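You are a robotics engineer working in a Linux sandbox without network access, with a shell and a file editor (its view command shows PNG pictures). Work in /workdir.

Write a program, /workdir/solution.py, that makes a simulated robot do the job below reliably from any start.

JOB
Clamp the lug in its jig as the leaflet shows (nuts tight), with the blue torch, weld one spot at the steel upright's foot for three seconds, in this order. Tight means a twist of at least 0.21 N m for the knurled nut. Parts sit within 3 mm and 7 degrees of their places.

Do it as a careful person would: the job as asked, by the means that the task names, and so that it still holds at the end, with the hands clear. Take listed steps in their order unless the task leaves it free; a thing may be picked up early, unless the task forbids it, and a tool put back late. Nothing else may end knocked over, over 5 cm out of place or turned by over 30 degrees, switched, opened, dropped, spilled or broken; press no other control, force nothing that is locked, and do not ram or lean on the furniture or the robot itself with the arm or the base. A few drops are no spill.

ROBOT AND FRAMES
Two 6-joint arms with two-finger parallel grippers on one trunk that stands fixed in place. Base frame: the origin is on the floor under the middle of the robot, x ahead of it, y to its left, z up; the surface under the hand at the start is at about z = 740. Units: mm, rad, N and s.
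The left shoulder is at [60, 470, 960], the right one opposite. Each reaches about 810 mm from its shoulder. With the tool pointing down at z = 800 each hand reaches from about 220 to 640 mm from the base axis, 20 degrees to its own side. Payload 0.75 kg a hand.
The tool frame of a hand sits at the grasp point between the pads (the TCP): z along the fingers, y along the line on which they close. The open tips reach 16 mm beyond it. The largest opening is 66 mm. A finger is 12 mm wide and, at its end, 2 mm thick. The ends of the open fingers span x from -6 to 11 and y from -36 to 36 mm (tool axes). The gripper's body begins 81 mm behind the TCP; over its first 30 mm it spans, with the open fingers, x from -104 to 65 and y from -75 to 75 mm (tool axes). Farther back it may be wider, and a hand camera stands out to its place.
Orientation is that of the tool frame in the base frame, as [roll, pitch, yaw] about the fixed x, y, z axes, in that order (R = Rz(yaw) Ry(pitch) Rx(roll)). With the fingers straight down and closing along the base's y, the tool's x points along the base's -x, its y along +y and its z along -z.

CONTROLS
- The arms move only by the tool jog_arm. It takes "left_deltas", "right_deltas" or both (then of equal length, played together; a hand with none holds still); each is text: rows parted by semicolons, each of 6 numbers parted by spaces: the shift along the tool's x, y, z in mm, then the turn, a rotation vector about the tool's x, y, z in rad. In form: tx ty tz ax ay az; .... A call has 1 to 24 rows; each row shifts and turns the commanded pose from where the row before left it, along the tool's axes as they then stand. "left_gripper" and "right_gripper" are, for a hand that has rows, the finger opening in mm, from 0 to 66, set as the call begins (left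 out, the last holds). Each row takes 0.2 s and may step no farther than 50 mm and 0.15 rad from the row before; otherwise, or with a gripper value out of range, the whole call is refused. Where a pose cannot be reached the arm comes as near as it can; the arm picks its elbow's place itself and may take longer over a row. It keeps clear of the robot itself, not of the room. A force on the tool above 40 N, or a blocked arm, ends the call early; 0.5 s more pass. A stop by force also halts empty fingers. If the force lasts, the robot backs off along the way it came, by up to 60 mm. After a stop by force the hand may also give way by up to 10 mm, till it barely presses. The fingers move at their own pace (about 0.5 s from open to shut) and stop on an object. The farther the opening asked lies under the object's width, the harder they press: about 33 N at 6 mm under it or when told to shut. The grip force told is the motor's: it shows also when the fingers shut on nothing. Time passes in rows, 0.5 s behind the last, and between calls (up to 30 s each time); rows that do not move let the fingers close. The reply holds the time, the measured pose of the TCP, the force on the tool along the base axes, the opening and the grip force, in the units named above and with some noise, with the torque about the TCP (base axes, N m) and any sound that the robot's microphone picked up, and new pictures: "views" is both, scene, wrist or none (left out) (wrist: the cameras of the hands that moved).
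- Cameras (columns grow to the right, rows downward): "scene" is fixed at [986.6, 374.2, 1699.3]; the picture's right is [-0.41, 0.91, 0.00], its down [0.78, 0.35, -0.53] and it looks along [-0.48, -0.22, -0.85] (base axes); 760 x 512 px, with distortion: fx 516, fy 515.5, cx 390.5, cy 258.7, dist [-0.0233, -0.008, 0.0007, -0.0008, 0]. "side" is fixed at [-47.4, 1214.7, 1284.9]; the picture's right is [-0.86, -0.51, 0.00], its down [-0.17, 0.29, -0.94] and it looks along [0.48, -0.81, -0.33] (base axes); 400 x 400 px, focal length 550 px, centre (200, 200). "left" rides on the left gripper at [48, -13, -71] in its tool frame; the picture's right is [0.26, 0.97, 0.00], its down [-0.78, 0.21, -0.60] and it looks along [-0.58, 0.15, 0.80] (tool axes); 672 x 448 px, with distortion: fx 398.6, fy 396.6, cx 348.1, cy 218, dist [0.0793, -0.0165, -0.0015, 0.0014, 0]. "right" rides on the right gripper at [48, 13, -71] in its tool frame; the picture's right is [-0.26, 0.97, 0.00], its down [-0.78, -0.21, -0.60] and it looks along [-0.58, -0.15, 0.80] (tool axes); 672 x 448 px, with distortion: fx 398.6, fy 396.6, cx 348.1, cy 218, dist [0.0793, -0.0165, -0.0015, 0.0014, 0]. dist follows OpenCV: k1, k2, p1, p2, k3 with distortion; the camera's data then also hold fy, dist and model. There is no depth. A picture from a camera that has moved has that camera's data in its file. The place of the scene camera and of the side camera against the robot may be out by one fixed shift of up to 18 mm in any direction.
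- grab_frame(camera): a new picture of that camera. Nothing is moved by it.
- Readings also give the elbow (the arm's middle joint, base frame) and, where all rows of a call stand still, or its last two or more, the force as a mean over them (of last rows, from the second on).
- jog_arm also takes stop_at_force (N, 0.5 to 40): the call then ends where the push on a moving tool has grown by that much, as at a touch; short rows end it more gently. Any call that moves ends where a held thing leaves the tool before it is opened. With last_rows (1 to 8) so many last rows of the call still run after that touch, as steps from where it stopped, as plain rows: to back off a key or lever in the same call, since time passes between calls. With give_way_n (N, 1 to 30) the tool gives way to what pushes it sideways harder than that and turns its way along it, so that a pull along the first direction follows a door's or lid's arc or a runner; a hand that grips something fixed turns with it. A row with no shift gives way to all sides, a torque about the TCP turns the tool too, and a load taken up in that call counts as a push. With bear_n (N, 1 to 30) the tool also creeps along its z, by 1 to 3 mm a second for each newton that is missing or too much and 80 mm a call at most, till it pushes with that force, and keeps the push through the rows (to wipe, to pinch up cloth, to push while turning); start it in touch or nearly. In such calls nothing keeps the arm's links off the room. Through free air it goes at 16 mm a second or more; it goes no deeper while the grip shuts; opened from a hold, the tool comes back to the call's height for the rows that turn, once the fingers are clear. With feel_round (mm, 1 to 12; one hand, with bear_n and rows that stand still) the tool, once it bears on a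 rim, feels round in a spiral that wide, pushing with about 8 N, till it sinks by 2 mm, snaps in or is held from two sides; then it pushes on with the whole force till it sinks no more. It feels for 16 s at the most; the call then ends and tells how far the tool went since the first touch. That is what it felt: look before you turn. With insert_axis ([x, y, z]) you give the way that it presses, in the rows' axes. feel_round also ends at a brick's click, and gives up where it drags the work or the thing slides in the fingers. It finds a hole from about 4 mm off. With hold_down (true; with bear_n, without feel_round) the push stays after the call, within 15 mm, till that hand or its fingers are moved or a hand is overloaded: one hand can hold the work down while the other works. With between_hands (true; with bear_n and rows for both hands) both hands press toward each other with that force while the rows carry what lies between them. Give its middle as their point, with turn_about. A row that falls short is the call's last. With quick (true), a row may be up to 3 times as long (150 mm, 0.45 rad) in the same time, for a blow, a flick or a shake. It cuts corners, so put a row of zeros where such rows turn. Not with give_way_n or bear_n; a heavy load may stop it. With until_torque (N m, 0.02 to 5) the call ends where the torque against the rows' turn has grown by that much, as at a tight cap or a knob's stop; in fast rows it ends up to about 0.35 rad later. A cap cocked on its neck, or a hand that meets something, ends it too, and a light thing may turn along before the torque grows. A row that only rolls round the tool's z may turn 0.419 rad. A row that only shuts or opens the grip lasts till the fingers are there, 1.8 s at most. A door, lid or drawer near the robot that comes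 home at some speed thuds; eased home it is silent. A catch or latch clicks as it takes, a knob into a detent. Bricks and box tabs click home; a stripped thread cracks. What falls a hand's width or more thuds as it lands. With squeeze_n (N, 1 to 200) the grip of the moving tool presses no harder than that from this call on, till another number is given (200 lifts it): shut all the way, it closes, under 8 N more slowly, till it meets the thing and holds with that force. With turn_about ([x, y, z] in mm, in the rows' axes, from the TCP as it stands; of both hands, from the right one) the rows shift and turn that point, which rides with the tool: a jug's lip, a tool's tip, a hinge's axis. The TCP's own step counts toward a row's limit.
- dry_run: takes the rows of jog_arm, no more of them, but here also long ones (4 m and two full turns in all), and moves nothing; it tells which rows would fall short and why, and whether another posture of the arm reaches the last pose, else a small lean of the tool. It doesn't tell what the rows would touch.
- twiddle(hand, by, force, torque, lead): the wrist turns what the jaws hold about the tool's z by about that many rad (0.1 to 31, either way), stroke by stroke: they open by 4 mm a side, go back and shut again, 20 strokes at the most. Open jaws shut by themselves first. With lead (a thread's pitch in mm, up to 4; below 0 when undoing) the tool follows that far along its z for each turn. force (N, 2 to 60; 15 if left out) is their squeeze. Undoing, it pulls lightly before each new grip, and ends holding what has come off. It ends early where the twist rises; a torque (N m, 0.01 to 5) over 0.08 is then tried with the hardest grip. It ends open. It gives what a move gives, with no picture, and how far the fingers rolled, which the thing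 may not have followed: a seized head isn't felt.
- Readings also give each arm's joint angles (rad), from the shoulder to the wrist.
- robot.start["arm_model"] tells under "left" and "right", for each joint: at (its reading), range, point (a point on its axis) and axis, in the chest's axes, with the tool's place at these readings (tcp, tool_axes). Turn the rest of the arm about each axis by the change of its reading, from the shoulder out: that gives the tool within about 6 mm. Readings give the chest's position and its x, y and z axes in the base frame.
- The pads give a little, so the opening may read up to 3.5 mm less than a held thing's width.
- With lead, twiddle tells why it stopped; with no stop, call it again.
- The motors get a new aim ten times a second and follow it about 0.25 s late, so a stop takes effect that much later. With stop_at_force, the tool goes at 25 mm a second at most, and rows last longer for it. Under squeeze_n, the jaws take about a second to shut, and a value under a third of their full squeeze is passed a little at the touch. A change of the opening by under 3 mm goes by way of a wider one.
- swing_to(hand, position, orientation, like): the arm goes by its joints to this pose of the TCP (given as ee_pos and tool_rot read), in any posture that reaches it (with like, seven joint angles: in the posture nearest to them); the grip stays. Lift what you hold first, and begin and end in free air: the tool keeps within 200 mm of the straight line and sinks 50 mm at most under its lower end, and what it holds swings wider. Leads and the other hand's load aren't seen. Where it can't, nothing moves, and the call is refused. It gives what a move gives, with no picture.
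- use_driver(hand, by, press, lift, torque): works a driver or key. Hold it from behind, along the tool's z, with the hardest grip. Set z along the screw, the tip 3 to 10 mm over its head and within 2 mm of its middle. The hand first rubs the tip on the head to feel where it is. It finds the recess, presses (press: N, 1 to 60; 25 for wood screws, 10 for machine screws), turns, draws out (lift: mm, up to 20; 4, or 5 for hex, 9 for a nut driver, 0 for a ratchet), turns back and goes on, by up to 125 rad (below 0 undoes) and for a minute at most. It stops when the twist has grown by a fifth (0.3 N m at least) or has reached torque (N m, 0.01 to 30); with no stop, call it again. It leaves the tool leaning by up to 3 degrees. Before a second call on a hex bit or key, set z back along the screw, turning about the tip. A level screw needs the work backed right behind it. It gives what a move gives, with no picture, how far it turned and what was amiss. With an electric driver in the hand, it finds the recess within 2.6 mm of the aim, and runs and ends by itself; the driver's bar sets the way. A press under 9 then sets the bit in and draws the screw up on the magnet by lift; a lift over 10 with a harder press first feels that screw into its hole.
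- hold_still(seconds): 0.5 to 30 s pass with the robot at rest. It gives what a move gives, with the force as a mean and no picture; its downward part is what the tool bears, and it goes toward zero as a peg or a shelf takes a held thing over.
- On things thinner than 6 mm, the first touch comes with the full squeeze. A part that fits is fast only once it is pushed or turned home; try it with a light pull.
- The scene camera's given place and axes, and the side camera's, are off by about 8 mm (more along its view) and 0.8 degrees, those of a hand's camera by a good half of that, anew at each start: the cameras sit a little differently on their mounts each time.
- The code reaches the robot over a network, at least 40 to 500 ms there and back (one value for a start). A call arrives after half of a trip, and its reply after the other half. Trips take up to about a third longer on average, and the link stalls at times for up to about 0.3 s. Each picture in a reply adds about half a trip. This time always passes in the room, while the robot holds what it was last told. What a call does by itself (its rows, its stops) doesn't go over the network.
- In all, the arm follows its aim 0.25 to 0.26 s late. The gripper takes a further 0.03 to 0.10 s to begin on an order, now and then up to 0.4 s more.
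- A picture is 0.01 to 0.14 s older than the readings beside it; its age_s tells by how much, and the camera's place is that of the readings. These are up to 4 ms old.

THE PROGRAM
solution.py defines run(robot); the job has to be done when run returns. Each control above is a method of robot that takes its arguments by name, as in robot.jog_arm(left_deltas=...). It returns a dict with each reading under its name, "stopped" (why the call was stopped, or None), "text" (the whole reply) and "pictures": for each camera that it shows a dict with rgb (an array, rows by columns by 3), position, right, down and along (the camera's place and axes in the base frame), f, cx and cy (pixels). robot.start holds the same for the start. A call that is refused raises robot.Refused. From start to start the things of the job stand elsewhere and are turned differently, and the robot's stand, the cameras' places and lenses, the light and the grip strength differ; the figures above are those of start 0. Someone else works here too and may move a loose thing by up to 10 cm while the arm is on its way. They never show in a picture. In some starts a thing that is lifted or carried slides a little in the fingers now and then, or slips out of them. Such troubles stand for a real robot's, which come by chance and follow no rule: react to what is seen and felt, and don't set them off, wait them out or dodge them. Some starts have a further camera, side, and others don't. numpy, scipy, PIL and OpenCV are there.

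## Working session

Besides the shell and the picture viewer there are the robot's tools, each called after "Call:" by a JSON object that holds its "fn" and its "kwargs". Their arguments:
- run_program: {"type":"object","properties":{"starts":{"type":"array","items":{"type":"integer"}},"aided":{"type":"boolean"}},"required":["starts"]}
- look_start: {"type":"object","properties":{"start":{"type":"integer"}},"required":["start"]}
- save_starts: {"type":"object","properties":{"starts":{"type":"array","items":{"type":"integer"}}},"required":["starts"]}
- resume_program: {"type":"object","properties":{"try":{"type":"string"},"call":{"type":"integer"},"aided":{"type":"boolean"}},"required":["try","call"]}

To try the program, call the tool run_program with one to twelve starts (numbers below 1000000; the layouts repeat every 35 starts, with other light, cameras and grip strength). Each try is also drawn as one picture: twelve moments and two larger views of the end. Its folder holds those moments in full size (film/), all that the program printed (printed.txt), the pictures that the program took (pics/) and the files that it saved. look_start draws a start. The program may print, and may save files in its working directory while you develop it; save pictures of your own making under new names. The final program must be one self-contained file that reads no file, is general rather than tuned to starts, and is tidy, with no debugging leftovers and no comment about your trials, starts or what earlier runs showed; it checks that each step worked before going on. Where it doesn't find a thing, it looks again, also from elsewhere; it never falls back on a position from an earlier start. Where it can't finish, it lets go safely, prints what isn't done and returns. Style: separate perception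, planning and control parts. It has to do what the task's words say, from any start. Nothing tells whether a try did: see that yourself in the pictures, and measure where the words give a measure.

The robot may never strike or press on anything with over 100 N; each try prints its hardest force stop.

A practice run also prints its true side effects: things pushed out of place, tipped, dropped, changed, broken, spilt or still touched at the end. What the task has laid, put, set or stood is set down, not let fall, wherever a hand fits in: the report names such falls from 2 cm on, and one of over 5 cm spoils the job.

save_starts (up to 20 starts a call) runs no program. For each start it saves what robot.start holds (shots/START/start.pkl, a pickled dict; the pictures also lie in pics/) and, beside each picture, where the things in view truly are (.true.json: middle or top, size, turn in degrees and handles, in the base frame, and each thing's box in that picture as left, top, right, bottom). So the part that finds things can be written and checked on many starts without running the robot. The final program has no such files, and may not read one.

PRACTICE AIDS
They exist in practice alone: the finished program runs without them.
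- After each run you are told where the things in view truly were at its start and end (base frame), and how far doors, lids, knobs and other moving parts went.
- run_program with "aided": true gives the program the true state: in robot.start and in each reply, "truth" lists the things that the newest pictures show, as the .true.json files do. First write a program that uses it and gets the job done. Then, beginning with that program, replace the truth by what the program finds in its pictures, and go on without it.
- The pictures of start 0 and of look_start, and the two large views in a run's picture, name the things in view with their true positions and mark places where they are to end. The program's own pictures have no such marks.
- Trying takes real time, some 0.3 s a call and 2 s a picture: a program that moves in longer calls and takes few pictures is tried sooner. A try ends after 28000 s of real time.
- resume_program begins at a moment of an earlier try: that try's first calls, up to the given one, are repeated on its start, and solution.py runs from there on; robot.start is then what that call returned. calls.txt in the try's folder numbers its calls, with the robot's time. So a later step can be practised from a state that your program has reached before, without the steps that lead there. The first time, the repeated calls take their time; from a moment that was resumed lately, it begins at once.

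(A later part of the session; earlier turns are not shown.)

Call:
{"fn": "run_program", "kwargs": {"starts": [1155,1158,1162,1165,1166,1177,1178,1180,1181,1182,1138,1186], "aided": true}}

```text
start 1155: the program ran to its end; ended at 1830 s after 996 calls; force stops 0; side effects: none; picture: runs/036_start1155/film.png
truly, at the start (base frame, mm): slotted plate middle [460.0, 435.0, 764.0], turned -123.0 degrees; steel upright middle [572.0, 434.0, 785.0], turned -33.0 degrees; gusset middle [540.0, 383.0, 771.0], turned -123.0 degrees; strap clamp middle [386.0, 138.0, 746.0], turned -137.0 degrees; gusset middle [508.0, 333.0, 771.0], turned -123.0 degrees; strap clamp middle [567.0, 190.0, 746.0], turned 117.0 degrees; knurled nut middle [424.0, -169.0, 749.0], turned -5.0 degrees; knurled nut middle [399.0, -455.0, 749.0], turned -101.0 degrees; blue torch middle [515.0, -261.0, 796.0], turned -90.0 degrees; blue torch trigger middle [515.0, -260.0, 835.0], slid to -0.0 (shut 0.0, open 5.0); slotted board middle [502.0, 408.0, 750.0], turned -123.0 degrees
truly, at the end (base frame, mm): slotted plate middle [495.0, 20.0, 764.0], turned 0.0 degrees; steel upright middle [495.0, 14.0, 796.0], turned 0.0 degrees; gusset middle [470.0, 33.0, 782.0], turned 1.0 degrees; strap clamp middle [572.0, 20.0, 774.0], turned 3.0 degrees; gusset middle [520.0, 32.0, 782.0], turned 1.0 degrees; strap clamp middle [418.0, 21.0, 774.0], turned -180.0 degrees; knurled nut middle [422.0, 20.0, 789.0], turned 1.0 degrees; knurled nut middle [568.0, 20.0, 789.0], turned -42.0 degrees; blue torch middle [516.0, -262.0, 796.0], turned -90.0 degrees; slotted board middle [502.0, 409.0, 750.0], turned -123.0 degrees; blue torch trigger middle [516.0, -262.0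, 835.0], slid to -0.0 (shut 0.0, open 5.0); blue torch hose middle [664.0, -415.0, 756.0]
truly, parts that move: blue torch trigger slides from 0 (shut) to 5 (open) mm: -0 at the start, -0 to 5.1 on the way, -0 at the end; tack welder switch turns from 0 (shut) to 90 (open) degrees: 90 at the start, 90 to 90 on the way, 90 at the end
4] pressed 0.0 0 q1 0.773
986 locate torch [ 18.71 -281.87 74.72 -0.06 -0.08 90.03] moved [ 0.6 -0.61 -0.82 0.04 0.18 0.21] 0.86 210 0.86 210 TRUE [  21. -282.   56.] -90.0 0
990 watch right moved [ 0.47 0.34 0.99 -0.09 0.03 0.12] ['0.73 188', '0.76 855'] F [ 0.5 -0.5 2.1]
990 BEAD 28.903236707051594 6.349498 0
== checkpoint step12 call 990 t=1989
ALL DONE
calls 996 pics 275 wait 1671 total 1995

start 1158: the program ran to its end; ended at 2358 s after 1362 calls; force stops 0; side effects: none; picture: runs/036_start1158/film.png
truly, at the start (base frame, mm): slotted plate middle [493.0, 375.0, 764.0], turned -82.0 degrees; steel upright middle [579.0, 447.0, 785.0], turned 8.0 degrees; gusset middle [588.0, 388.0, 771.0], turned -82.0 degrees; strap clamp middle [416.0, 175.0, 746.0], turned -29.0 degrees; gusset middle [596.0, 328.0, 771.0], turned -82.0 degrees; strap clamp middle [586.0, 111.0, 746.0], turned -24.0 degrees; knurled nut middle [351.0, -180.0, 749.0], turned 107.0 degrees; knurled nut middle [356.0, -412.0, 749.0], turned 103.0 degrees; blue torch middle [515.0, -311.0, 796.0], turned -90.0 degrees; blue torch trigger middle [515.0, -310.0, 835.0], slid to -0.0 (shut 0.0, open 5.0); slotted board middle [542.0, 382.0, 750.0], turned -82.0 degrees
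truly, at the end (base frame, mm): slotted plate middle [495.0, -30.0, 764.0], turned 0.0 degrees; steel upright middle [495.0, -37.0, 796.0], turned 0.0 degrees; gusset middle [470.0, -17.0, 782.0], turned 1.0 degrees; strap clamp middle [572.0, -31.0, 774.0], turned 2.0 degrees; gusset middle [520.0, -18.0, 782.0], turned 0.0 degrees; strap clamp middle [418.0, -30.0, 774.0], turned -180.0 degrees; knurled nut middle [422.0, -30.0, 789.0], turned -80.0 degrees; knurled nut middle [568.0, -30.0, 789.0], turned -157.0 degrees; blue torch middle [514.0, -318.0, 796.0], turned -90.0 degrees; blue torch trigger middle [514.0, -318.0, 835.0], slid to -0.0 (shut 0.0, open 5.0); slotted board middle [541.0, 382.0, 750.0], turned -82.0 degrees; blue torch hose middle [668.0, -464.0, 756.0]
truly, parts that move: blue torch trigger slides from 0 (shut) to 5 (open) mm: -0 at the start, -0 to 5 on the way, -0 at the end; tack welder switch turns from 0 (shut) to 90 (open) degrees: 90 at the start, 90 to 90 on the way, 90 at the end
pressed 0.0 0 q1 0.741
1351 locate torch [ 18.6 -281.01 76.56 0.35 0.05 89.86] moved [-1.26 -0.83 0.23 -0.09 -0. -0.13] 0.90 137 0.90 137 TRUE [  19. -288.   56.] -90.0 0
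1356 watch right moved [ 1.24 0.49 2.18 -0.12 -0.09 0.11] ['0.67 180', '0.77 891'] F [0.2 0.5 2.1]
1356 BEAD 16.50583823521932 3.8199666 -7
== checkpoint step12 call 1356 t=2699
ALL DONE
calls 1362 pics 467 wait 2217 total 2705

start 1162: the program ran to its end; ended at 2182 s after 1175 calls; force stops 0; side effects: none; picture: runs/036_start1162/film.png
truly, at the start (base frame, mm): slotted plate middle [451.0, 396.0, 764.0], turned -104.0 degrees; steel upright middle [557.0, 431.0, 785.0], turned -14.0 degrees; gusset middle [544.0, 373.0, 771.0], turned -104.0 degrees; strap clamp middle [468.0, 92.0, 746.0], turned 34.0 degrees; gusset middle [530.0, 314.0, 771.0], turned -104.0 degrees; strap clamp middle [642.0, 52.0, 746.0], turned -53.0 degrees; knurled nut middle [371.0, -326.0, 749.0], turned 152.0 degrees; knurled nut middle [380.0, -402.0, 749.0], turned -22.0 degrees; blue torch middle [515.0, -310.0, 796.0], turned -90.0 degrees; blue torch trigger middle [515.0, -310.0, 835.0], slid to -0.0 (shut 0.0, open 5.0)
truly, at the end (base frame, mm): slotted plate middle [495.0, -30.0, 764.0], turned 0.0 degrees; steel upright middle [495.0, -36.0, 796.0], turned -180.0 degrees; gusset middle [520.0, -17.0, 782.0], turned 0.0 degrees; strap clamp middle [572.0, -30.0, 774.0], turned 1.0 degrees; gusset middle [470.0, -18.0, 782.0], turned 0.0 degrees; strap clamp middle [418.0, -30.0, 774.0], turned 180.0 degrees; knurled nut middle [422.0, -30.0, 789.0], turned -144.0 degrees; knurled nut middle [568.0, -30.0, 789.0], turned -104.0 degrees; blue torch middle [516.0, -312.0, 796.0], turned -90.0 degrees; blue torch trigger middle [516.0, -311.0, 835.0], slid to -0.0 (shut 0.0, open 5.0); slotted board middle [500.0, 383.0, 750.0], turned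 -103.0 degrees; blue torch hose middle [665.0, -464.0, 756.0]
truly, parts that move: blue torch trigger slides from 0 (shut) to 5 (open) mm: -0 at the start, -0 to 5.1 on the way, -0 at the end; tack welder switch turns from 0 (shut) to 90 (open) degrees: 90 at the start, 90 to 90 on the way, 90 at the end
sed 0.7 0 q1 0.754
1165 locate torch [ 18.98 -281.37 75.4 -0.29 -0.03 89.66] moved [ 0.89 -0.35 -0.71 -0.1 0.09 -0.18] 0.86 209 0.86 209 TRUE [  21. -282.   56.] -90.0 0
1169 watch right moved [ 0.72 -0.22 1.25 0.07 -0.08 0.07] ['0.74 183', '0.79 888'] F [1.1 1.8 2.9]
1169 BEAD 22.688563823699948 5.6410894 -3
== checkpoint step12 call 1169 t=2337
ALL DONE
calls 1175 pics 367 wait 1901 total 2343

start 1165: the program ran to its end; ended at 2118 s after 1059 calls; force stops 0; side effects: none; picture: runs/036_start1165/film.png
truly, at the start (base frame, mm): slotted plate middle [511.0, 382.0, 764.0], turned -117.0 degrees; steel upright middle [623.0, 391.0, 785.0], turned -27.0 degrees; gusset middle [596.0, 338.0, 771.0], turned -117.0 degrees; strap clamp middle [490.0, 146.0, 746.0], turned -47.0 degrees; gusset middle [569.0, 284.0, 771.0], turned -117.0 degrees; strap clamp middle [656.0, 155.0, 746.0], turned 14.0 degrees; knurled nut middle [343.0, -355.0, 749.0], turned 151.0 degrees; knurled nut middle [357.0, -493.0, 749.0], turned -8.0 degrees; blue torch middle [515.0, -310.0, 796.0], turned -90.0 degrees; blue torch trigger middle [515.0, -310.0, 835.0], slid to -0.0 (shut 0.0, open 5.0)
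truly, at the end (base frame, mm): slotted plate middle [495.0, -30.0, 764.0], turned 0.0 degrees; steel upright middle [495.0, -36.0, 796.0], turned 0.0 degrees; gusset middle [520.0, -17.0, 782.0], turned 0.0 degrees; strap clamp middle [572.0, -30.0, 774.0], turned 3.0 degrees; gusset middle [470.0, -17.0, 782.0], turned 0.0 degrees; strap clamp middle [418.0, -29.0, 774.0], turned -180.0 degrees; knurled nut middle [568.0, -30.0, 789.0], turned -113.0 degrees; knurled nut middle [422.0, -30.0, 789.0], turned 152.0 degrees; blue torch middle [516.0, -311.0, 796.0], turned -90.0 degrees; blue torch trigger middle [516.0, -310.0, 835.0], slid to -0.0 (shut 0.0, open 5.0); slotted board middle [554.0, 357.0, 750.0], turned -117.0 degrees; blue torch hose middle [664.0, -464.0, 756.0]
truly, parts that move: blue torch trigger slides from 0 (shut) to 5 (open) mm: -0 at the start, -0 to 5.1 on the way, -0 at the end; tack welder switch turns from 0 (shut) to 90 (open) degrees: 90 at the start, 90 to 90 on the way, 90 at the end
pressed 0.0 0 q1 0.806
1049 locate torch [ 20.5 -278.75 76.43 0.99 -0.39 89.62] moved [ 0.7 1.64 0.62 0.3 0.07 -0.32] 0.87 193 0.87 193 TRUE [  21. -281.   56.] -90.0 0
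1053 watch right moved [ 1.7 -0.05 1.77 -0.14 0.02 0.18] ['0.73 195', '0.78 917'] F [-0.9 -0.6 2.5]
1053 BEAD 16.917281945546467 4.5252314 -7
== checkpoint step12 call 1053 t=2225
ALL DONE
calls 1059 pics 317 wait 1853 total 2231

start 1166: the program ran to its end; ended at 2460 s after 1210 calls; force stops 0; side effects: none; picture: runs/036_start1166/film.png
truly, at the start (base frame, mm): slotted plate middle [558.0, 402.0, 764.0], turned -120.0 degrees; steel upright middle [671.0, 406.0, 785.0], turned -30.0 degrees; gusset middle [641.0, 354.0, 771.0], turned -120.0 degrees; strap clamp middle [445.0, 121.0, 746.0], turned -155.0 degrees; gusset middle [612.0, 302.0, 771.0], turned -120.0 degrees; strap clamp middle [584.0, 162.0, 746.0], turned -20.0 degrees; knurled nut middle [466.0, -220.0, 749.0], turned 81.0 degrees; knurled nut middle [384.0, -428.0, 749.0], turned 178.0 degrees; blue torch middle [515.0, -311.0, 796.0], turned -90.0 degrees; blue torch trigger middle [515.0, -310.0, 835.0], slid to -0.0 (shut 0.0, open 5.0)
truly, at the end (base frame, mm): slotted plate middle [495.0, -30.0, 764.0], turned 0.0 degrees; steel upright middle [496.0, -36.0, 796.0], turned 0.0 degrees; gusset middle [521.0, -17.0, 782.0], turned 0.0 degrees; strap clamp middle [571.0, -31.0, 774.0], turned 3.0 degrees; gusset middle [470.0, -18.0, 782.0], turned 0.0 degrees; strap clamp middle [418.0, -30.0, 774.0], turned -179.0 degrees; knurled nut middle [422.0, -30.0, 789.0], turned 95.0 degrees; knurled nut middle [568.0, -30.0, 789.0], turned 92.0 degrees; blue torch middle [515.0, -312.0, 796.0], turned -90.0 degrees; blue torch trigger middle [515.0, -312.0, 835.0], slid to -0.0 (shut 0.0, open 5.0); slotted board middle [600.0, 376.0, 750.0], turned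 -120.0 degrees; blue torch hose middle [665.0, -464.0, 756.0]
truly, parts that move: blue torch trigger slides from 0 (shut) to 5 (open) mm: -0 at the start, -0 to 5 on the way, -0 at the end; tack welder switch turns from 0 (shut) to 90 (open) degrees: 90 at the start, 90 to 90 on the way, 90 at the end
] pressed 0.0 0 q1 0.783
1202 locate torch [ 19.82 -275.42 77.59 0.55 -0.39 89.96] moved [ 0.42 5.04 0.6 0.01 -0.02 -0.08] 0.94 153 0.94 153 TRUE [  20. -282.   56.] -90.0 0
1207 watch right moved [ 0.24 -0.03 1.18 -0.05 0.03 0. ] ['0.72 187', '0.77 882'] F [0.9 1.3 2.8]
1207 BEAD 30.15926678975423 4.194918 4
== checkpoint step12 call 1207 t=2378
ALL DONE
calls 1210 pics 328 wait 2008 total 2383

start 1177: the program ran to its end; ended at 1878 s after 902 calls; force stops 0; side effects: none; picture: runs/036_start1177/film.png
truly, at the start (base frame, mm): slotted plate middle [439.0, 277.0, 764.0], turned -88.0 degrees; steel upright middle [532.0, 340.0, 785.0], turned 2.0 degrees; gusset middle [535.0, 280.0, 771.0], turned -88.0 degrees; strap clamp middle [317.0, 181.0, 746.0], turned -14.0 degrees; gusset middle [537.0, 220.0, 771.0], turned -88.0 degrees; strap clamp middle [426.0, 121.0, 746.0], turned -178.0 degrees; knurled nut middle [329.0, -236.0, 749.0], turned -151.0 degrees; knurled nut middle [308.0, -340.0, 749.0], turned -8.0 degrees; blue torch middle [465.0, -261.0, 796.0], turned -90.0 degrees; blue torch trigger middle [465.0, -260.0, 835.0], slid to -0.0 (shut 0.0, open 5.0); slotted board middle [489.0, 279.0, 750.0], turned -88.0 degrees
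truly, at the end (base frame, mm): slotted plate middle [445.0, 20.0, 764.0], turned 0.0 degrees; steel upright middle [445.0, 13.0, 796.0], turned 0.0 degrees; gusset middle [420.0, 32.0, 782.0], turned 0.0 degrees; strap clamp middle [522.0, 20.0, 774.0], turned 0.0 degrees; gusset middle [470.0, 33.0, 782.0], turned 0.0 degrees; strap clamp middle [368.0, 20.0, 774.0], turned 180.0 degrees; knurled nut middle [518.0, 20.0, 789.0], turned -59.0 degrees; knurled nut middle [372.0, 20.0, 789.0], turned 52.0 degrees; blue torch middle [464.0, -261.0, 796.0], turned -90.0 degrees; blue torch trigger middle [464.0, -261.0, 835.0], slid to -0.0 (shut 0.0, open 5.0); slotted board middle [488.0, 279.0, 750.0], turned -88.0 degrees; blue torch hose middle [614.0, -414.0, 756.0]
truly, parts that move: blue torch trigger slides from 0 (shut) to 5 (open) mm: -0 at the start, -0 to 5.1 on the way, -0 at the end; tack welder switch turns from 0 (shut) to 90 (open) degrees: 90 at the start, 90 to 90 on the way, 90 at the end
] pressed 0.0 0 q1 0.662
895 locate torch [ 17.72 -281.89 75.35 -0.31 -0.3 89.94] moved [-0.99 -0.77 -0.13 -0.06 -0.22 0.05] 0.87 232 0.87 232 TRUE [  19. -281.   56.] -90.0 0
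899 watch right moved [ 0.57 0.62 1.44 -0.08 0.08 -0.03] ['0.74 189', '0.81 873'] F [1.2 0.4 3.2]
899 BEAD 29.901928265889484 4.090279 2
== checkpoint step12 call 899 t=1977
ALL DONE
calls 902 pics 251 wait 1650 total 1980

start 1178: the program ran to its end; ended at 1682 s after 811 calls; force stops 0; side effects: none; picture: runs/036_start1178/film.png
truly, at the start (base frame, mm): slotted plate middle [365.0, 386.0, 764.0], turned -56.0 degrees; steel upright middle [411.0, 489.0, 785.0], turned 34.0 degrees; gusset middle [445.0, 440.0, 771.0], turned -56.0 degrees; strap clamp middle [392.0, 155.0, 746.0], turned 101.0 degrees; gusset middle [478.0, 390.0, 771.0], turned -56.0 degrees; strap clamp middle [582.0, 225.0, 746.0], turned -108.0 degrees; knurled nut middle [357.0, -130.0, 749.0], turned 36.0 degrees; knurled nut middle [373.0, -339.0, 749.0], turned 58.0 degrees; blue torch middle [465.0, -260.0, 796.0], turned -90.0 degrees; blue torch trigger middle [465.0, -260.0, 835.0], slid to -0.0 (shut 0.0, open 5.0); slotted board middle [407.0, 414.0, 750.0], turned -56.0 degrees
truly, at the end (base frame, mm): slotted plate middle [445.0, 20.0, 764.0], turned 0.0 degrees; steel upright middle [446.0, 14.0, 796.0], turned -180.0 degrees; gusset middle [471.0, 33.0, 782.0], turned 0.0 degrees; strap clamp middle [522.0, 20.0, 774.0], turned 3.0 degrees; gusset middle [420.0, 32.0, 782.0], turned 1.0 degrees; strap clamp middle [368.0, 19.0, 774.0], turned 180.0 degrees; knurled nut middle [372.0, 20.0, 789.0], turned -104.0 degrees; knurled nut middle [518.0, 20.0, 789.0], turned -43.0 degrees; blue torch middle [466.0, -261.0, 796.0], turned -90.0 degrees; slotted board middle [406.0, 414.0, 750.0], turned -56.0 degrees; blue torch trigger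 middle [466.0, -260.0, 835.0], slid to -0.0 (shut 0.0, open 5.0); blue torch hose middle [615.0, -413.0, 756.0]
truly, parts that move: blue torch trigger slides from 0 (shut) to 5 (open) mm: -0 at the start, -0 to 5.1 on the way, -0 at the end; tack welder switch turns from 0 (shut) to 90 (open) degrees: 90 at the start, 90 to 90 on the way, 90 at the end
] pressed 0.0 0 q1 0.635
801 locate torch [ 20.37 -280.82 76.85 -0.15 -0.21 89.61] moved [-0.25 -1.04 -0.62 0.06 -0.1 -0.36] 0.88 228 0.88 228 TRUE [  21. -281.   56.] -90.0 0
805 watch right moved [ 0.6 0.59 0.93 -0.18 0.03 -0.03] ['0.71 186', '0.77 875'] F [1.9 0.7 2.8]
805 BEAD 27.717838605244953 5.3491397 0
== checkpoint step12 call 805 t=1778
ALL DONE
calls 811 pics 233 wait 1496 total 1783

start 1180: the program ran to its end; ended at 1770 s after 905 calls; force stops 0; side effects: none; picture: runs/036_start1180/film.png
truly, at the start (base frame, mm): slotted plate middle [455.0, 449.0, 764.0], turned -123.0 degrees; steel upright middle [567.0, 448.0, 785.0], turned -33.0 degrees; gusset middle [536.0, 397.0, 771.0], turned -123.0 degrees; strap clamp middle [303.0, 144.0, 746.0], turned -148.0 degrees; gusset middle [503.0, 347.0, 771.0], turned -123.0 degrees; strap clamp middle [404.0, 150.0, 746.0], turned 34.0 degrees; knurled nut middle [362.0, -94.0, 749.0], turned -23.0 degrees; knurled nut middle [324.0, -238.0, 749.0], turned -14.0 degrees; blue torch middle [465.0, -260.0, 796.0], turned -90.0 degrees; blue torch trigger middle [465.0, -260.0, 835.0], slid to -0.0 (shut 0.0, open 5.0); slotted board middle [497.0, 422.0, 750.0], turned -123.0 degrees
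truly, at the end (base frame, mm): slotted plate middle [445.0, 20.0, 764.0], turned 0.0 degrees; steel upright middle [446.0, 14.0, 796.0], turned 0.0 degrees; gusset middle [420.0, 32.0, 782.0], turned 1.0 degrees; strap clamp middle [522.0, 20.0, 774.0], turned 2.0 degrees; gusset middle [470.0, 32.0, 782.0], turned 1.0 degrees; strap clamp middle [368.0, 20.0, 774.0], turned 180.0 degrees; knurled nut middle [518.0, 20.0, 789.0], turned -86.0 degrees; knurled nut middle [372.0, 20.0, 789.0], turned 161.0 degrees; blue torch middle [466.0, -263.0, 796.0], turned -90.0 degrees; blue torch trigger middle [466.0, -262.0, 835.0], slid to -0.0 (shut 0.0, open 5.0); slotted board middle [496.0, 422.0, 750.0], turned -122.0 degrees; blue torch hose middle [615.0, -413.0, 756.0]
truly, parts that move: blue torch trigger slides from 0 (shut) to 5 (open) mm: -0 at the start, -0 to 5.1 on the way, -0 at the end; tack welder switch turns from 0 (shut) to 90 (open) degrees: 90 at the start, 90 to 90 on the way, 90 at the end
pressed 0.0 0 q1 0.632
896 locate torch [ 17.94 -283.1 75.83 -0.14 -0.19 89.54] moved [ 0.09 -1.56 -0.25 -0.03 0.12 -0.12] 0.88 245 0.88 245 TRUE [  21. -283.   56.] -90.0 0
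899 watch right moved [ 0.56 0.9 2.15 -0.05 -0.17 -0.01] ['0.69 193', '0.76 914'] F [-0.7 0.4 1.7]
899 BEAD 22.971784273783367 3.749331 -3
== checkpoint step12 call 899 t=1962
ALL DONE
calls 905 pics 268 wait 1641 total 1968

start 1181: the program ran to its end; ended at 2451 s after 1186 calls; force stops 0; side effects: none; picture: runs/036_start1181/film.png
truly, at the start (base frame, mm): slotted plate middle [489.0, 357.0, 764.0], turned -76.0 degrees; steel upright middle [567.0, 438.0, 785.0], turned 14.0 degrees; gusset middle [582.0, 380.0, 771.0], turned -76.0 degrees; strap clamp middle [459.0, 131.0, 746.0], turned 11.0 degrees; gusset middle [597.0, 322.0, 771.0], turned -76.0 degrees; strap clamp middle [556.0, 163.0, 746.0], turned 16.0 degrees; knurled nut middle [598.0, -232.0, 749.0], turned -66.0 degrees; knurled nut middle [412.0, -253.0, 749.0], turned -113.0 degrees; blue torch middle [515.0, -311.0, 796.0], turned -90.0 degrees; blue torch trigger middle [515.0, -310.0, 835.0], slid to -0.0 (shut 0.0, open 5.0); slotted board middle [538.0, 369.0, 750.0], turned -76.0 degrees
truly, at the end (base frame, mm): slotted plate middle [495.0, -30.0, 764.0], turned 0.0 degrees; steel upright middle [495.0, -36.0, 796.0], turned 0.0 degrees; gusset middle [471.0, -17.0, 782.0], turned 0.0 degrees; strap clamp middle [418.0, -30.0, 774.0], turned -179.0 degrees; gusset middle [520.0, -17.0, 782.0], turned 0.0 degrees; strap clamp middle [572.0, -30.0, 774.0], turned 0.0 degrees; knurled nut middle [422.0, -30.0, 789.0], turned -121.0 degrees; knurled nut middle [568.0, -30.0, 789.0], turned -23.0 degrees; blue torch middle [516.0, -312.0, 796.0], turned -90.0 degrees; blue torch trigger middle [516.0, -312.0, 835.0], slid to -0.0 (shut 0.0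, open 5.0); slotted board middle [538.0, 370.0, 750.0], turned -76.0 degrees; blue torch hose middle [664.0, -464.0, 756.0]
truly, parts that move: blue torch trigger slides from 0 (shut) to 5 (open) mm: -0 at the start, -0 to 5.1 on the way, -0 at the end; tack welder switch turns from 0 (shut) to 90 (open) degrees: 90 at the start, 90 to 90 on the way, 90 at the end
] pressed 0.0 0 q1 0.748
1179 locate torch [ 19.03 -282.28 74.26 -0.14 -0.04 89.81] moved [ 0.12 -1.54 -0.6 -0.07 0.04 -0.06] 0.86 219 0.86 219 TRUE [  21. -282.   56.] -90.0 0
1183 watch right moved [ 0.9 0.27 1.5 -0.23 0.18 0.2 ] ['0.73 194', '0.79 905'] F [1. 0.5 2.3]
1183 BEAD 25.2245995203654 6.796005 -2
== checkpoint step12 call 1183 t=2438
ALL DONE
calls 1186 pics 350 wait 2048 total 2442

start 1182: the program ran to its end; ended at 1937 s after 908 calls; force stops 0; side effects: none; picture: runs/036_start1182/film.png
truly, at the start (base frame, mm): slotted plate middle [418.0, 413.0, 764.0], turned -123.0 degrees; steel upright middle [530.0, 412.0, 785.0], turned -33.0 degrees; gusset middle [499.0, 361.0, 771.0], turned -123.0 degrees; strap clamp middle [434.0, 163.0, 746.0], turned 78.0 degrees; gusset middle [466.0, 311.0, 771.0], turned -123.0 degrees; strap clamp middle [501.0, 149.0, 746.0], turned 128.0 degrees; knurled nut middle [342.0, -344.0, 749.0], turned 104.0 degrees; knurled nut middle [404.0, -310.0, 749.0], turned -47.0 degrees; blue torch middle [515.0, -310.0, 796.0], turned -90.0 degrees; blue torch trigger middle [515.0, -310.0, 835.0], slid to -0.0 (shut 0.0, open 5.0); slotted board middle [460.0, 386.0, 750.0], turned -123.0 degrees
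truly, at the end (base frame, mm): slotted plate middle [495.0, -30.0, 764.0], turned 0.0 degrees; steel upright middle [496.0, -36.0, 796.0], turned 0.0 degrees; gusset middle [470.0, -17.0, 782.0], turned 1.0 degrees; strap clamp middle [572.0, -30.0, 774.0], turned 2.0 degrees; gusset middle [520.0, -17.0, 782.0], turned 0.0 degrees; strap clamp middle [418.0, -30.0, 774.0], turned -180.0 degrees; knurled nut middle [422.0, -30.0, 789.0], turned -76.0 degrees; knurled nut middle [568.0, -30.0, 789.0], turned -149.0 degrees; blue torch middle [516.0, -313.0, 796.0], turned -90.0 degrees; blue torch trigger middle [516.0, -312.0, 835.0], slid to -0.0 (shut 0.0, open 5.0); slotted board middle [461.0, 386.0, 750.0], turned -123.0 degrees; blue torch hose middle [665.0, -464.0, 756.0]
truly, parts that move: blue torch trigger slides from 0 (shut) to 5 (open) mm: -0 at the start, -0 to 5.1 on the way, -0 at the end; tack welder switch turns from 0 (shut) to 90 (open) degrees: 90 at the start, 90 to 90 on the way, 90 at the end
0.32] pressed 0.0 0 q1 0.772
897 locate torch [ 20.19 -275.09 78.42 0.5 -0.3 89.61] moved [ 0.72 4.69 0.46 0.05 -0.02 -0.25] 0.94 145 0.94 145 TRUE [  21. -283.   56.] -90.0 0
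902 watch right moved [ 0.59 0.57 1.44 0.11 -0.05 0.02] ['0.71 189', '0.75 872'] F [1.1 0.9 1.7]
902 BEAD 23.853972434997555 4.9309998 4
== checkpoint step12 call 902 t=2007
ALL DONE
calls 908 pics 250 wait 1698 total 2012

start 1138: the program ran to its end; ended at 1631 s after 728 calls; force stops 0; side effects: none; picture: runs/036_start1138/film.png
truly, at the start (base frame, mm): slotted plate middle [524.0, 405.0, 764.0], turned -111.0 degrees; steel upright middle [634.0, 427.0, 785.0], turned -21.0 degrees; gusset middle [614.0, 371.0, 771.0], turned -111.0 degrees; strap clamp middle [391.0, 125.0, 746.0], turned 69.0 degrees; gusset middle [592.0, 315.0, 771.0], turned -111.0 degrees; strap clamp middle [425.0, 204.0, 746.0], turned 87.0 degrees; knurled nut middle [367.0, -402.0, 749.0], turned 6.0 degrees; knurled nut middle [503.0, -497.0, 749.0], turned -102.0 degrees; blue torch middle [515.0, -311.0, 796.0], turned -90.0 degrees; blue torch trigger middle [515.0, -310.0, 835.0], slid to -0.0 (shut 0.0, open 5.0)
truly, at the end (base frame, mm): slotted plate middle [495.0, -30.0, 764.0], turned 0.0 degrees; steel upright middle [614.0, 397.0, 778.0], turned -30.0 degrees; gusset middle [611.0, 368.0, 772.0], turned -110.0 degrees; strap clamp middle [571.0, -31.0, 774.0], turned 3.0 degrees; gusset middle [592.0, 315.0, 771.0], turned -110.0 degrees; strap clamp middle [419.0, -31.0, 774.0], turned 180.0 degrees; knurled nut middle [568.0, -30.0, 789.0], turned -66.0 degrees; knurled nut middle [422.0, -30.0, 789.0], turned -168.0 degrees; blue torch middle [516.0, -310.0, 796.0], turned -90.0 degrees; blue torch trigger middle [516.0, -309.0, 835.0], slid to -0.0 (shut 0.0, open 5.0); slotted board middle [569.0, 387.0, 750.0], turned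 -110.0 degrees; blue torch hose middle [669.0, -461.0, 756.0]
truly, parts that move: blue torch trigger slides from 0 (shut) to 5 (open) mm: -0 at the start, -0 to -0 on the way, -0 at the end; tack welder switch turns from 0 (shut) to 90 (open) degrees: 90 at the start, 90 to 90 on the way, 90 at the end
tep(whim=0.3 * len(troubles)):
       ~~~~^^^^^^^^^^^^^^^^^^^^^^^^^^
  File "solution.py", line 1976, in install
    move = self.planner.next_move(self.bench.loose(kind), seat, whim)
  File "solution.py", line 1485, in next_move
    raise Trouble(f"no hand can bring the {kind.name} to its seat")
<run_path>.Trouble: no hand can bring the upright to its seat
calls 728 pics 140 wait 1362 total 1622

start 1186: the program ran to its end; ended at 2048 s after 1140 calls; force stops 0; side effects: none; picture: runs/036_start1186/film.png
truly, at the start (base frame, mm): slotted plate middle [409.0, 306.0, 764.0], turned -83.0 degrees; steel upright middle [496.0, 378.0, 785.0], turned 7.0 degrees; gusset middle [504.0, 318.0, 771.0], turned -83.0 degrees; strap clamp middle [381.0, 174.0, 746.0], turned -177.0 degrees; gusset middle [512.0, 259.0, 771.0], turned -83.0 degrees; strap clamp middle [571.0, 80.0, 746.0], turned 3.0 degrees; knurled nut middle [400.0, -241.0, 749.0], turned 145.0 degrees; knurled nut middle [327.0, -488.0, 749.0], turned 12.0 degrees; blue torch middle [465.0, -361.0, 796.0], turned -90.0 degrees; slotted board middle [459.0, 313.0, 750.0], turned -83.0 degrees; blue torch trigger middle [465.0, -360.0, 835.0], slid to -0.0 (shut 0.0, open 5.0); leaflet middle [814.0, 171.0, 873.0], turned -93.0 degrees
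truly, at the end (base frame, mm): slotted plate middle [445.0, -80.0, 764.0], turned 0.0 degrees; steel upright middle [445.0, -86.0, 796.0], turned 0.0 degrees; gusset middle [419.0, -67.0, 782.0], turned 0.0 degrees; strap clamp middle [522.0, -80.0, 774.0], turned 0.0 degrees; gusset middle [470.0, -67.0, 782.0], turned 0.0 degrees; strap clamp middle [368.0, -80.0, 774.0], turned -180.0 degrees; knurled nut middle [372.0, -80.0, 789.0], turned -115.0 degrees; knurled nut middle [518.0, -80.0, 789.0], turned -77.0 degrees; blue torch middle [465.0, -362.0, 796.0], turned -90.0 degrees; blue torch trigger middle [465.0, -361.0, 835.0], slid to -0.0 (shut 0.0, open 5.0); slotted board middle [458.0, 312.0, 750.0], turned -83.0 degrees; blue torch hose middle [614.0, -514.0, 756.0]
truly, parts that move: blue torch trigger slides from 0 (shut) to 5 (open) mm: -0 at the start, -0 to 5.1 on the way, -0 at the end; tack welder switch turns from 0 (shut) to 90 (open) degrees: 90 at the start, 90 to 90 on the way, 90 at the end
ssed 0.0 0 q1 0.604
1132 locate torch [ 21.42 -282.22 75.96 -0.39 -0.39 89.75] moved [-1.01 -1.55 -1.54 -0.06 -0.11 -0.13] 0.87 235 0.87 235 TRUE [  20. -282.   56.] -90.0 0
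1134 watch right moved [-0.37 -1.2 -0.26 0.03 0.22 0.07] ['0.68 182', '0.76 902'] F [1.5 0.2 1.8]
1134 BEAD 20.53134568532308 5.45983 -1
== checkpoint step12 call 1134 t=2282
ALL DONE
calls 1140 pics 341 wait 1895 total 2287
```

```bash
cd /workdir; ls; wc -l src/*; ./dg 036 | head -150
```

```text
al.py
ba.py
build.py
dbg
dev.py
dg
exp
old
pics
pr
runs
shots
shp.py
solution.py
src
src_bak_028
src_bak_035
start0
sub.py
tile.py
tmp
viz.py
   184 src/a_geom.py
   155 src/b_shapes.py
   319 src/c_fit.py
    68 src/d_hand.py
   150 src/e_model.py
   270 src/f_bench.py
   409 src/g_plan.py
   180 src/h_arm.py
   482 src/j_job.py
    17 src/z_run.py
  2234 total
--- runs/036_start1138
653 STOP left stopped in row 9 (left hand): the held thing left the tool; the commanded pose is now the measured one []
654 TROUBLE the upright slipped out of the fingers
716 TROUBLE no hand can bring the upright to its seat
722 TROUBLE no hand can bring the upright to its seat
724 TROUBLE no hand can bring the upright to its seat
726 TROUBLE no hand can bring the upright to its seat
728 TROUBLE no hand can bring the upright to its seat
--- runs/036_start1155
--- runs/036_start1158
678 STOP left stopped in row 7 (left hand): the held thing left the tool; the commanded pose is now the measured one []
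679 TROUBLE the upright slipped out of the fingers
1046 TROUBLE the gusset does not go down onto its place
--- runs/036_start1162
94 TROUBLE the clamp has moved
--- runs/036_start1165
--- runs/036_start1166
57 HEARD thud
57 STOP left stopped in row 12 (left hand): the held thing left the tool; the commanded pose is now the measured one []
58 TROUBLE the plate slipped out of the fingers
94 STOP right stopped in row 8 (right hand): the held thing left the tool; the commanded pose is now the measured one []
95 TROUBLE the plate slipped out of the fingers
893 TROUBLE the gusset does not show in the fingers
898 TROUBLE a pose is out of the left arm's reach
902 TROUBLE a pose is out of the left arm's reach
--- runs/036_start1177
534 STOP left stopped in row 20 (left hand): the held thing left the tool; the commanded pose is now the measured one []
--- runs/036_start1178
--- runs/036_start1180
315 STOP left stopped in row 12 (left hand): the held thing left the tool; the commanded pose is now the measured one []
--- runs/036_start1181
47 STOP left stopped in row 9 (left hand): the held thing left the tool; the commanded pose is now the measured one []
48 TROUBLE the plate slipped out of the fingers
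82 STOP left stopped in row 10 (left hand): the held thing left the tool; the commanded pose is now the measured one []
83 TROUBLE the plate slipped out of the fingers
177 STOP left stopped in row 8 (left hand): the held thing left the tool; the commanded pose is now the measured one []
178 TROUBLE the clamp slipped out of the fingers
--- runs/036_start1182
--- runs/036_start1186
```

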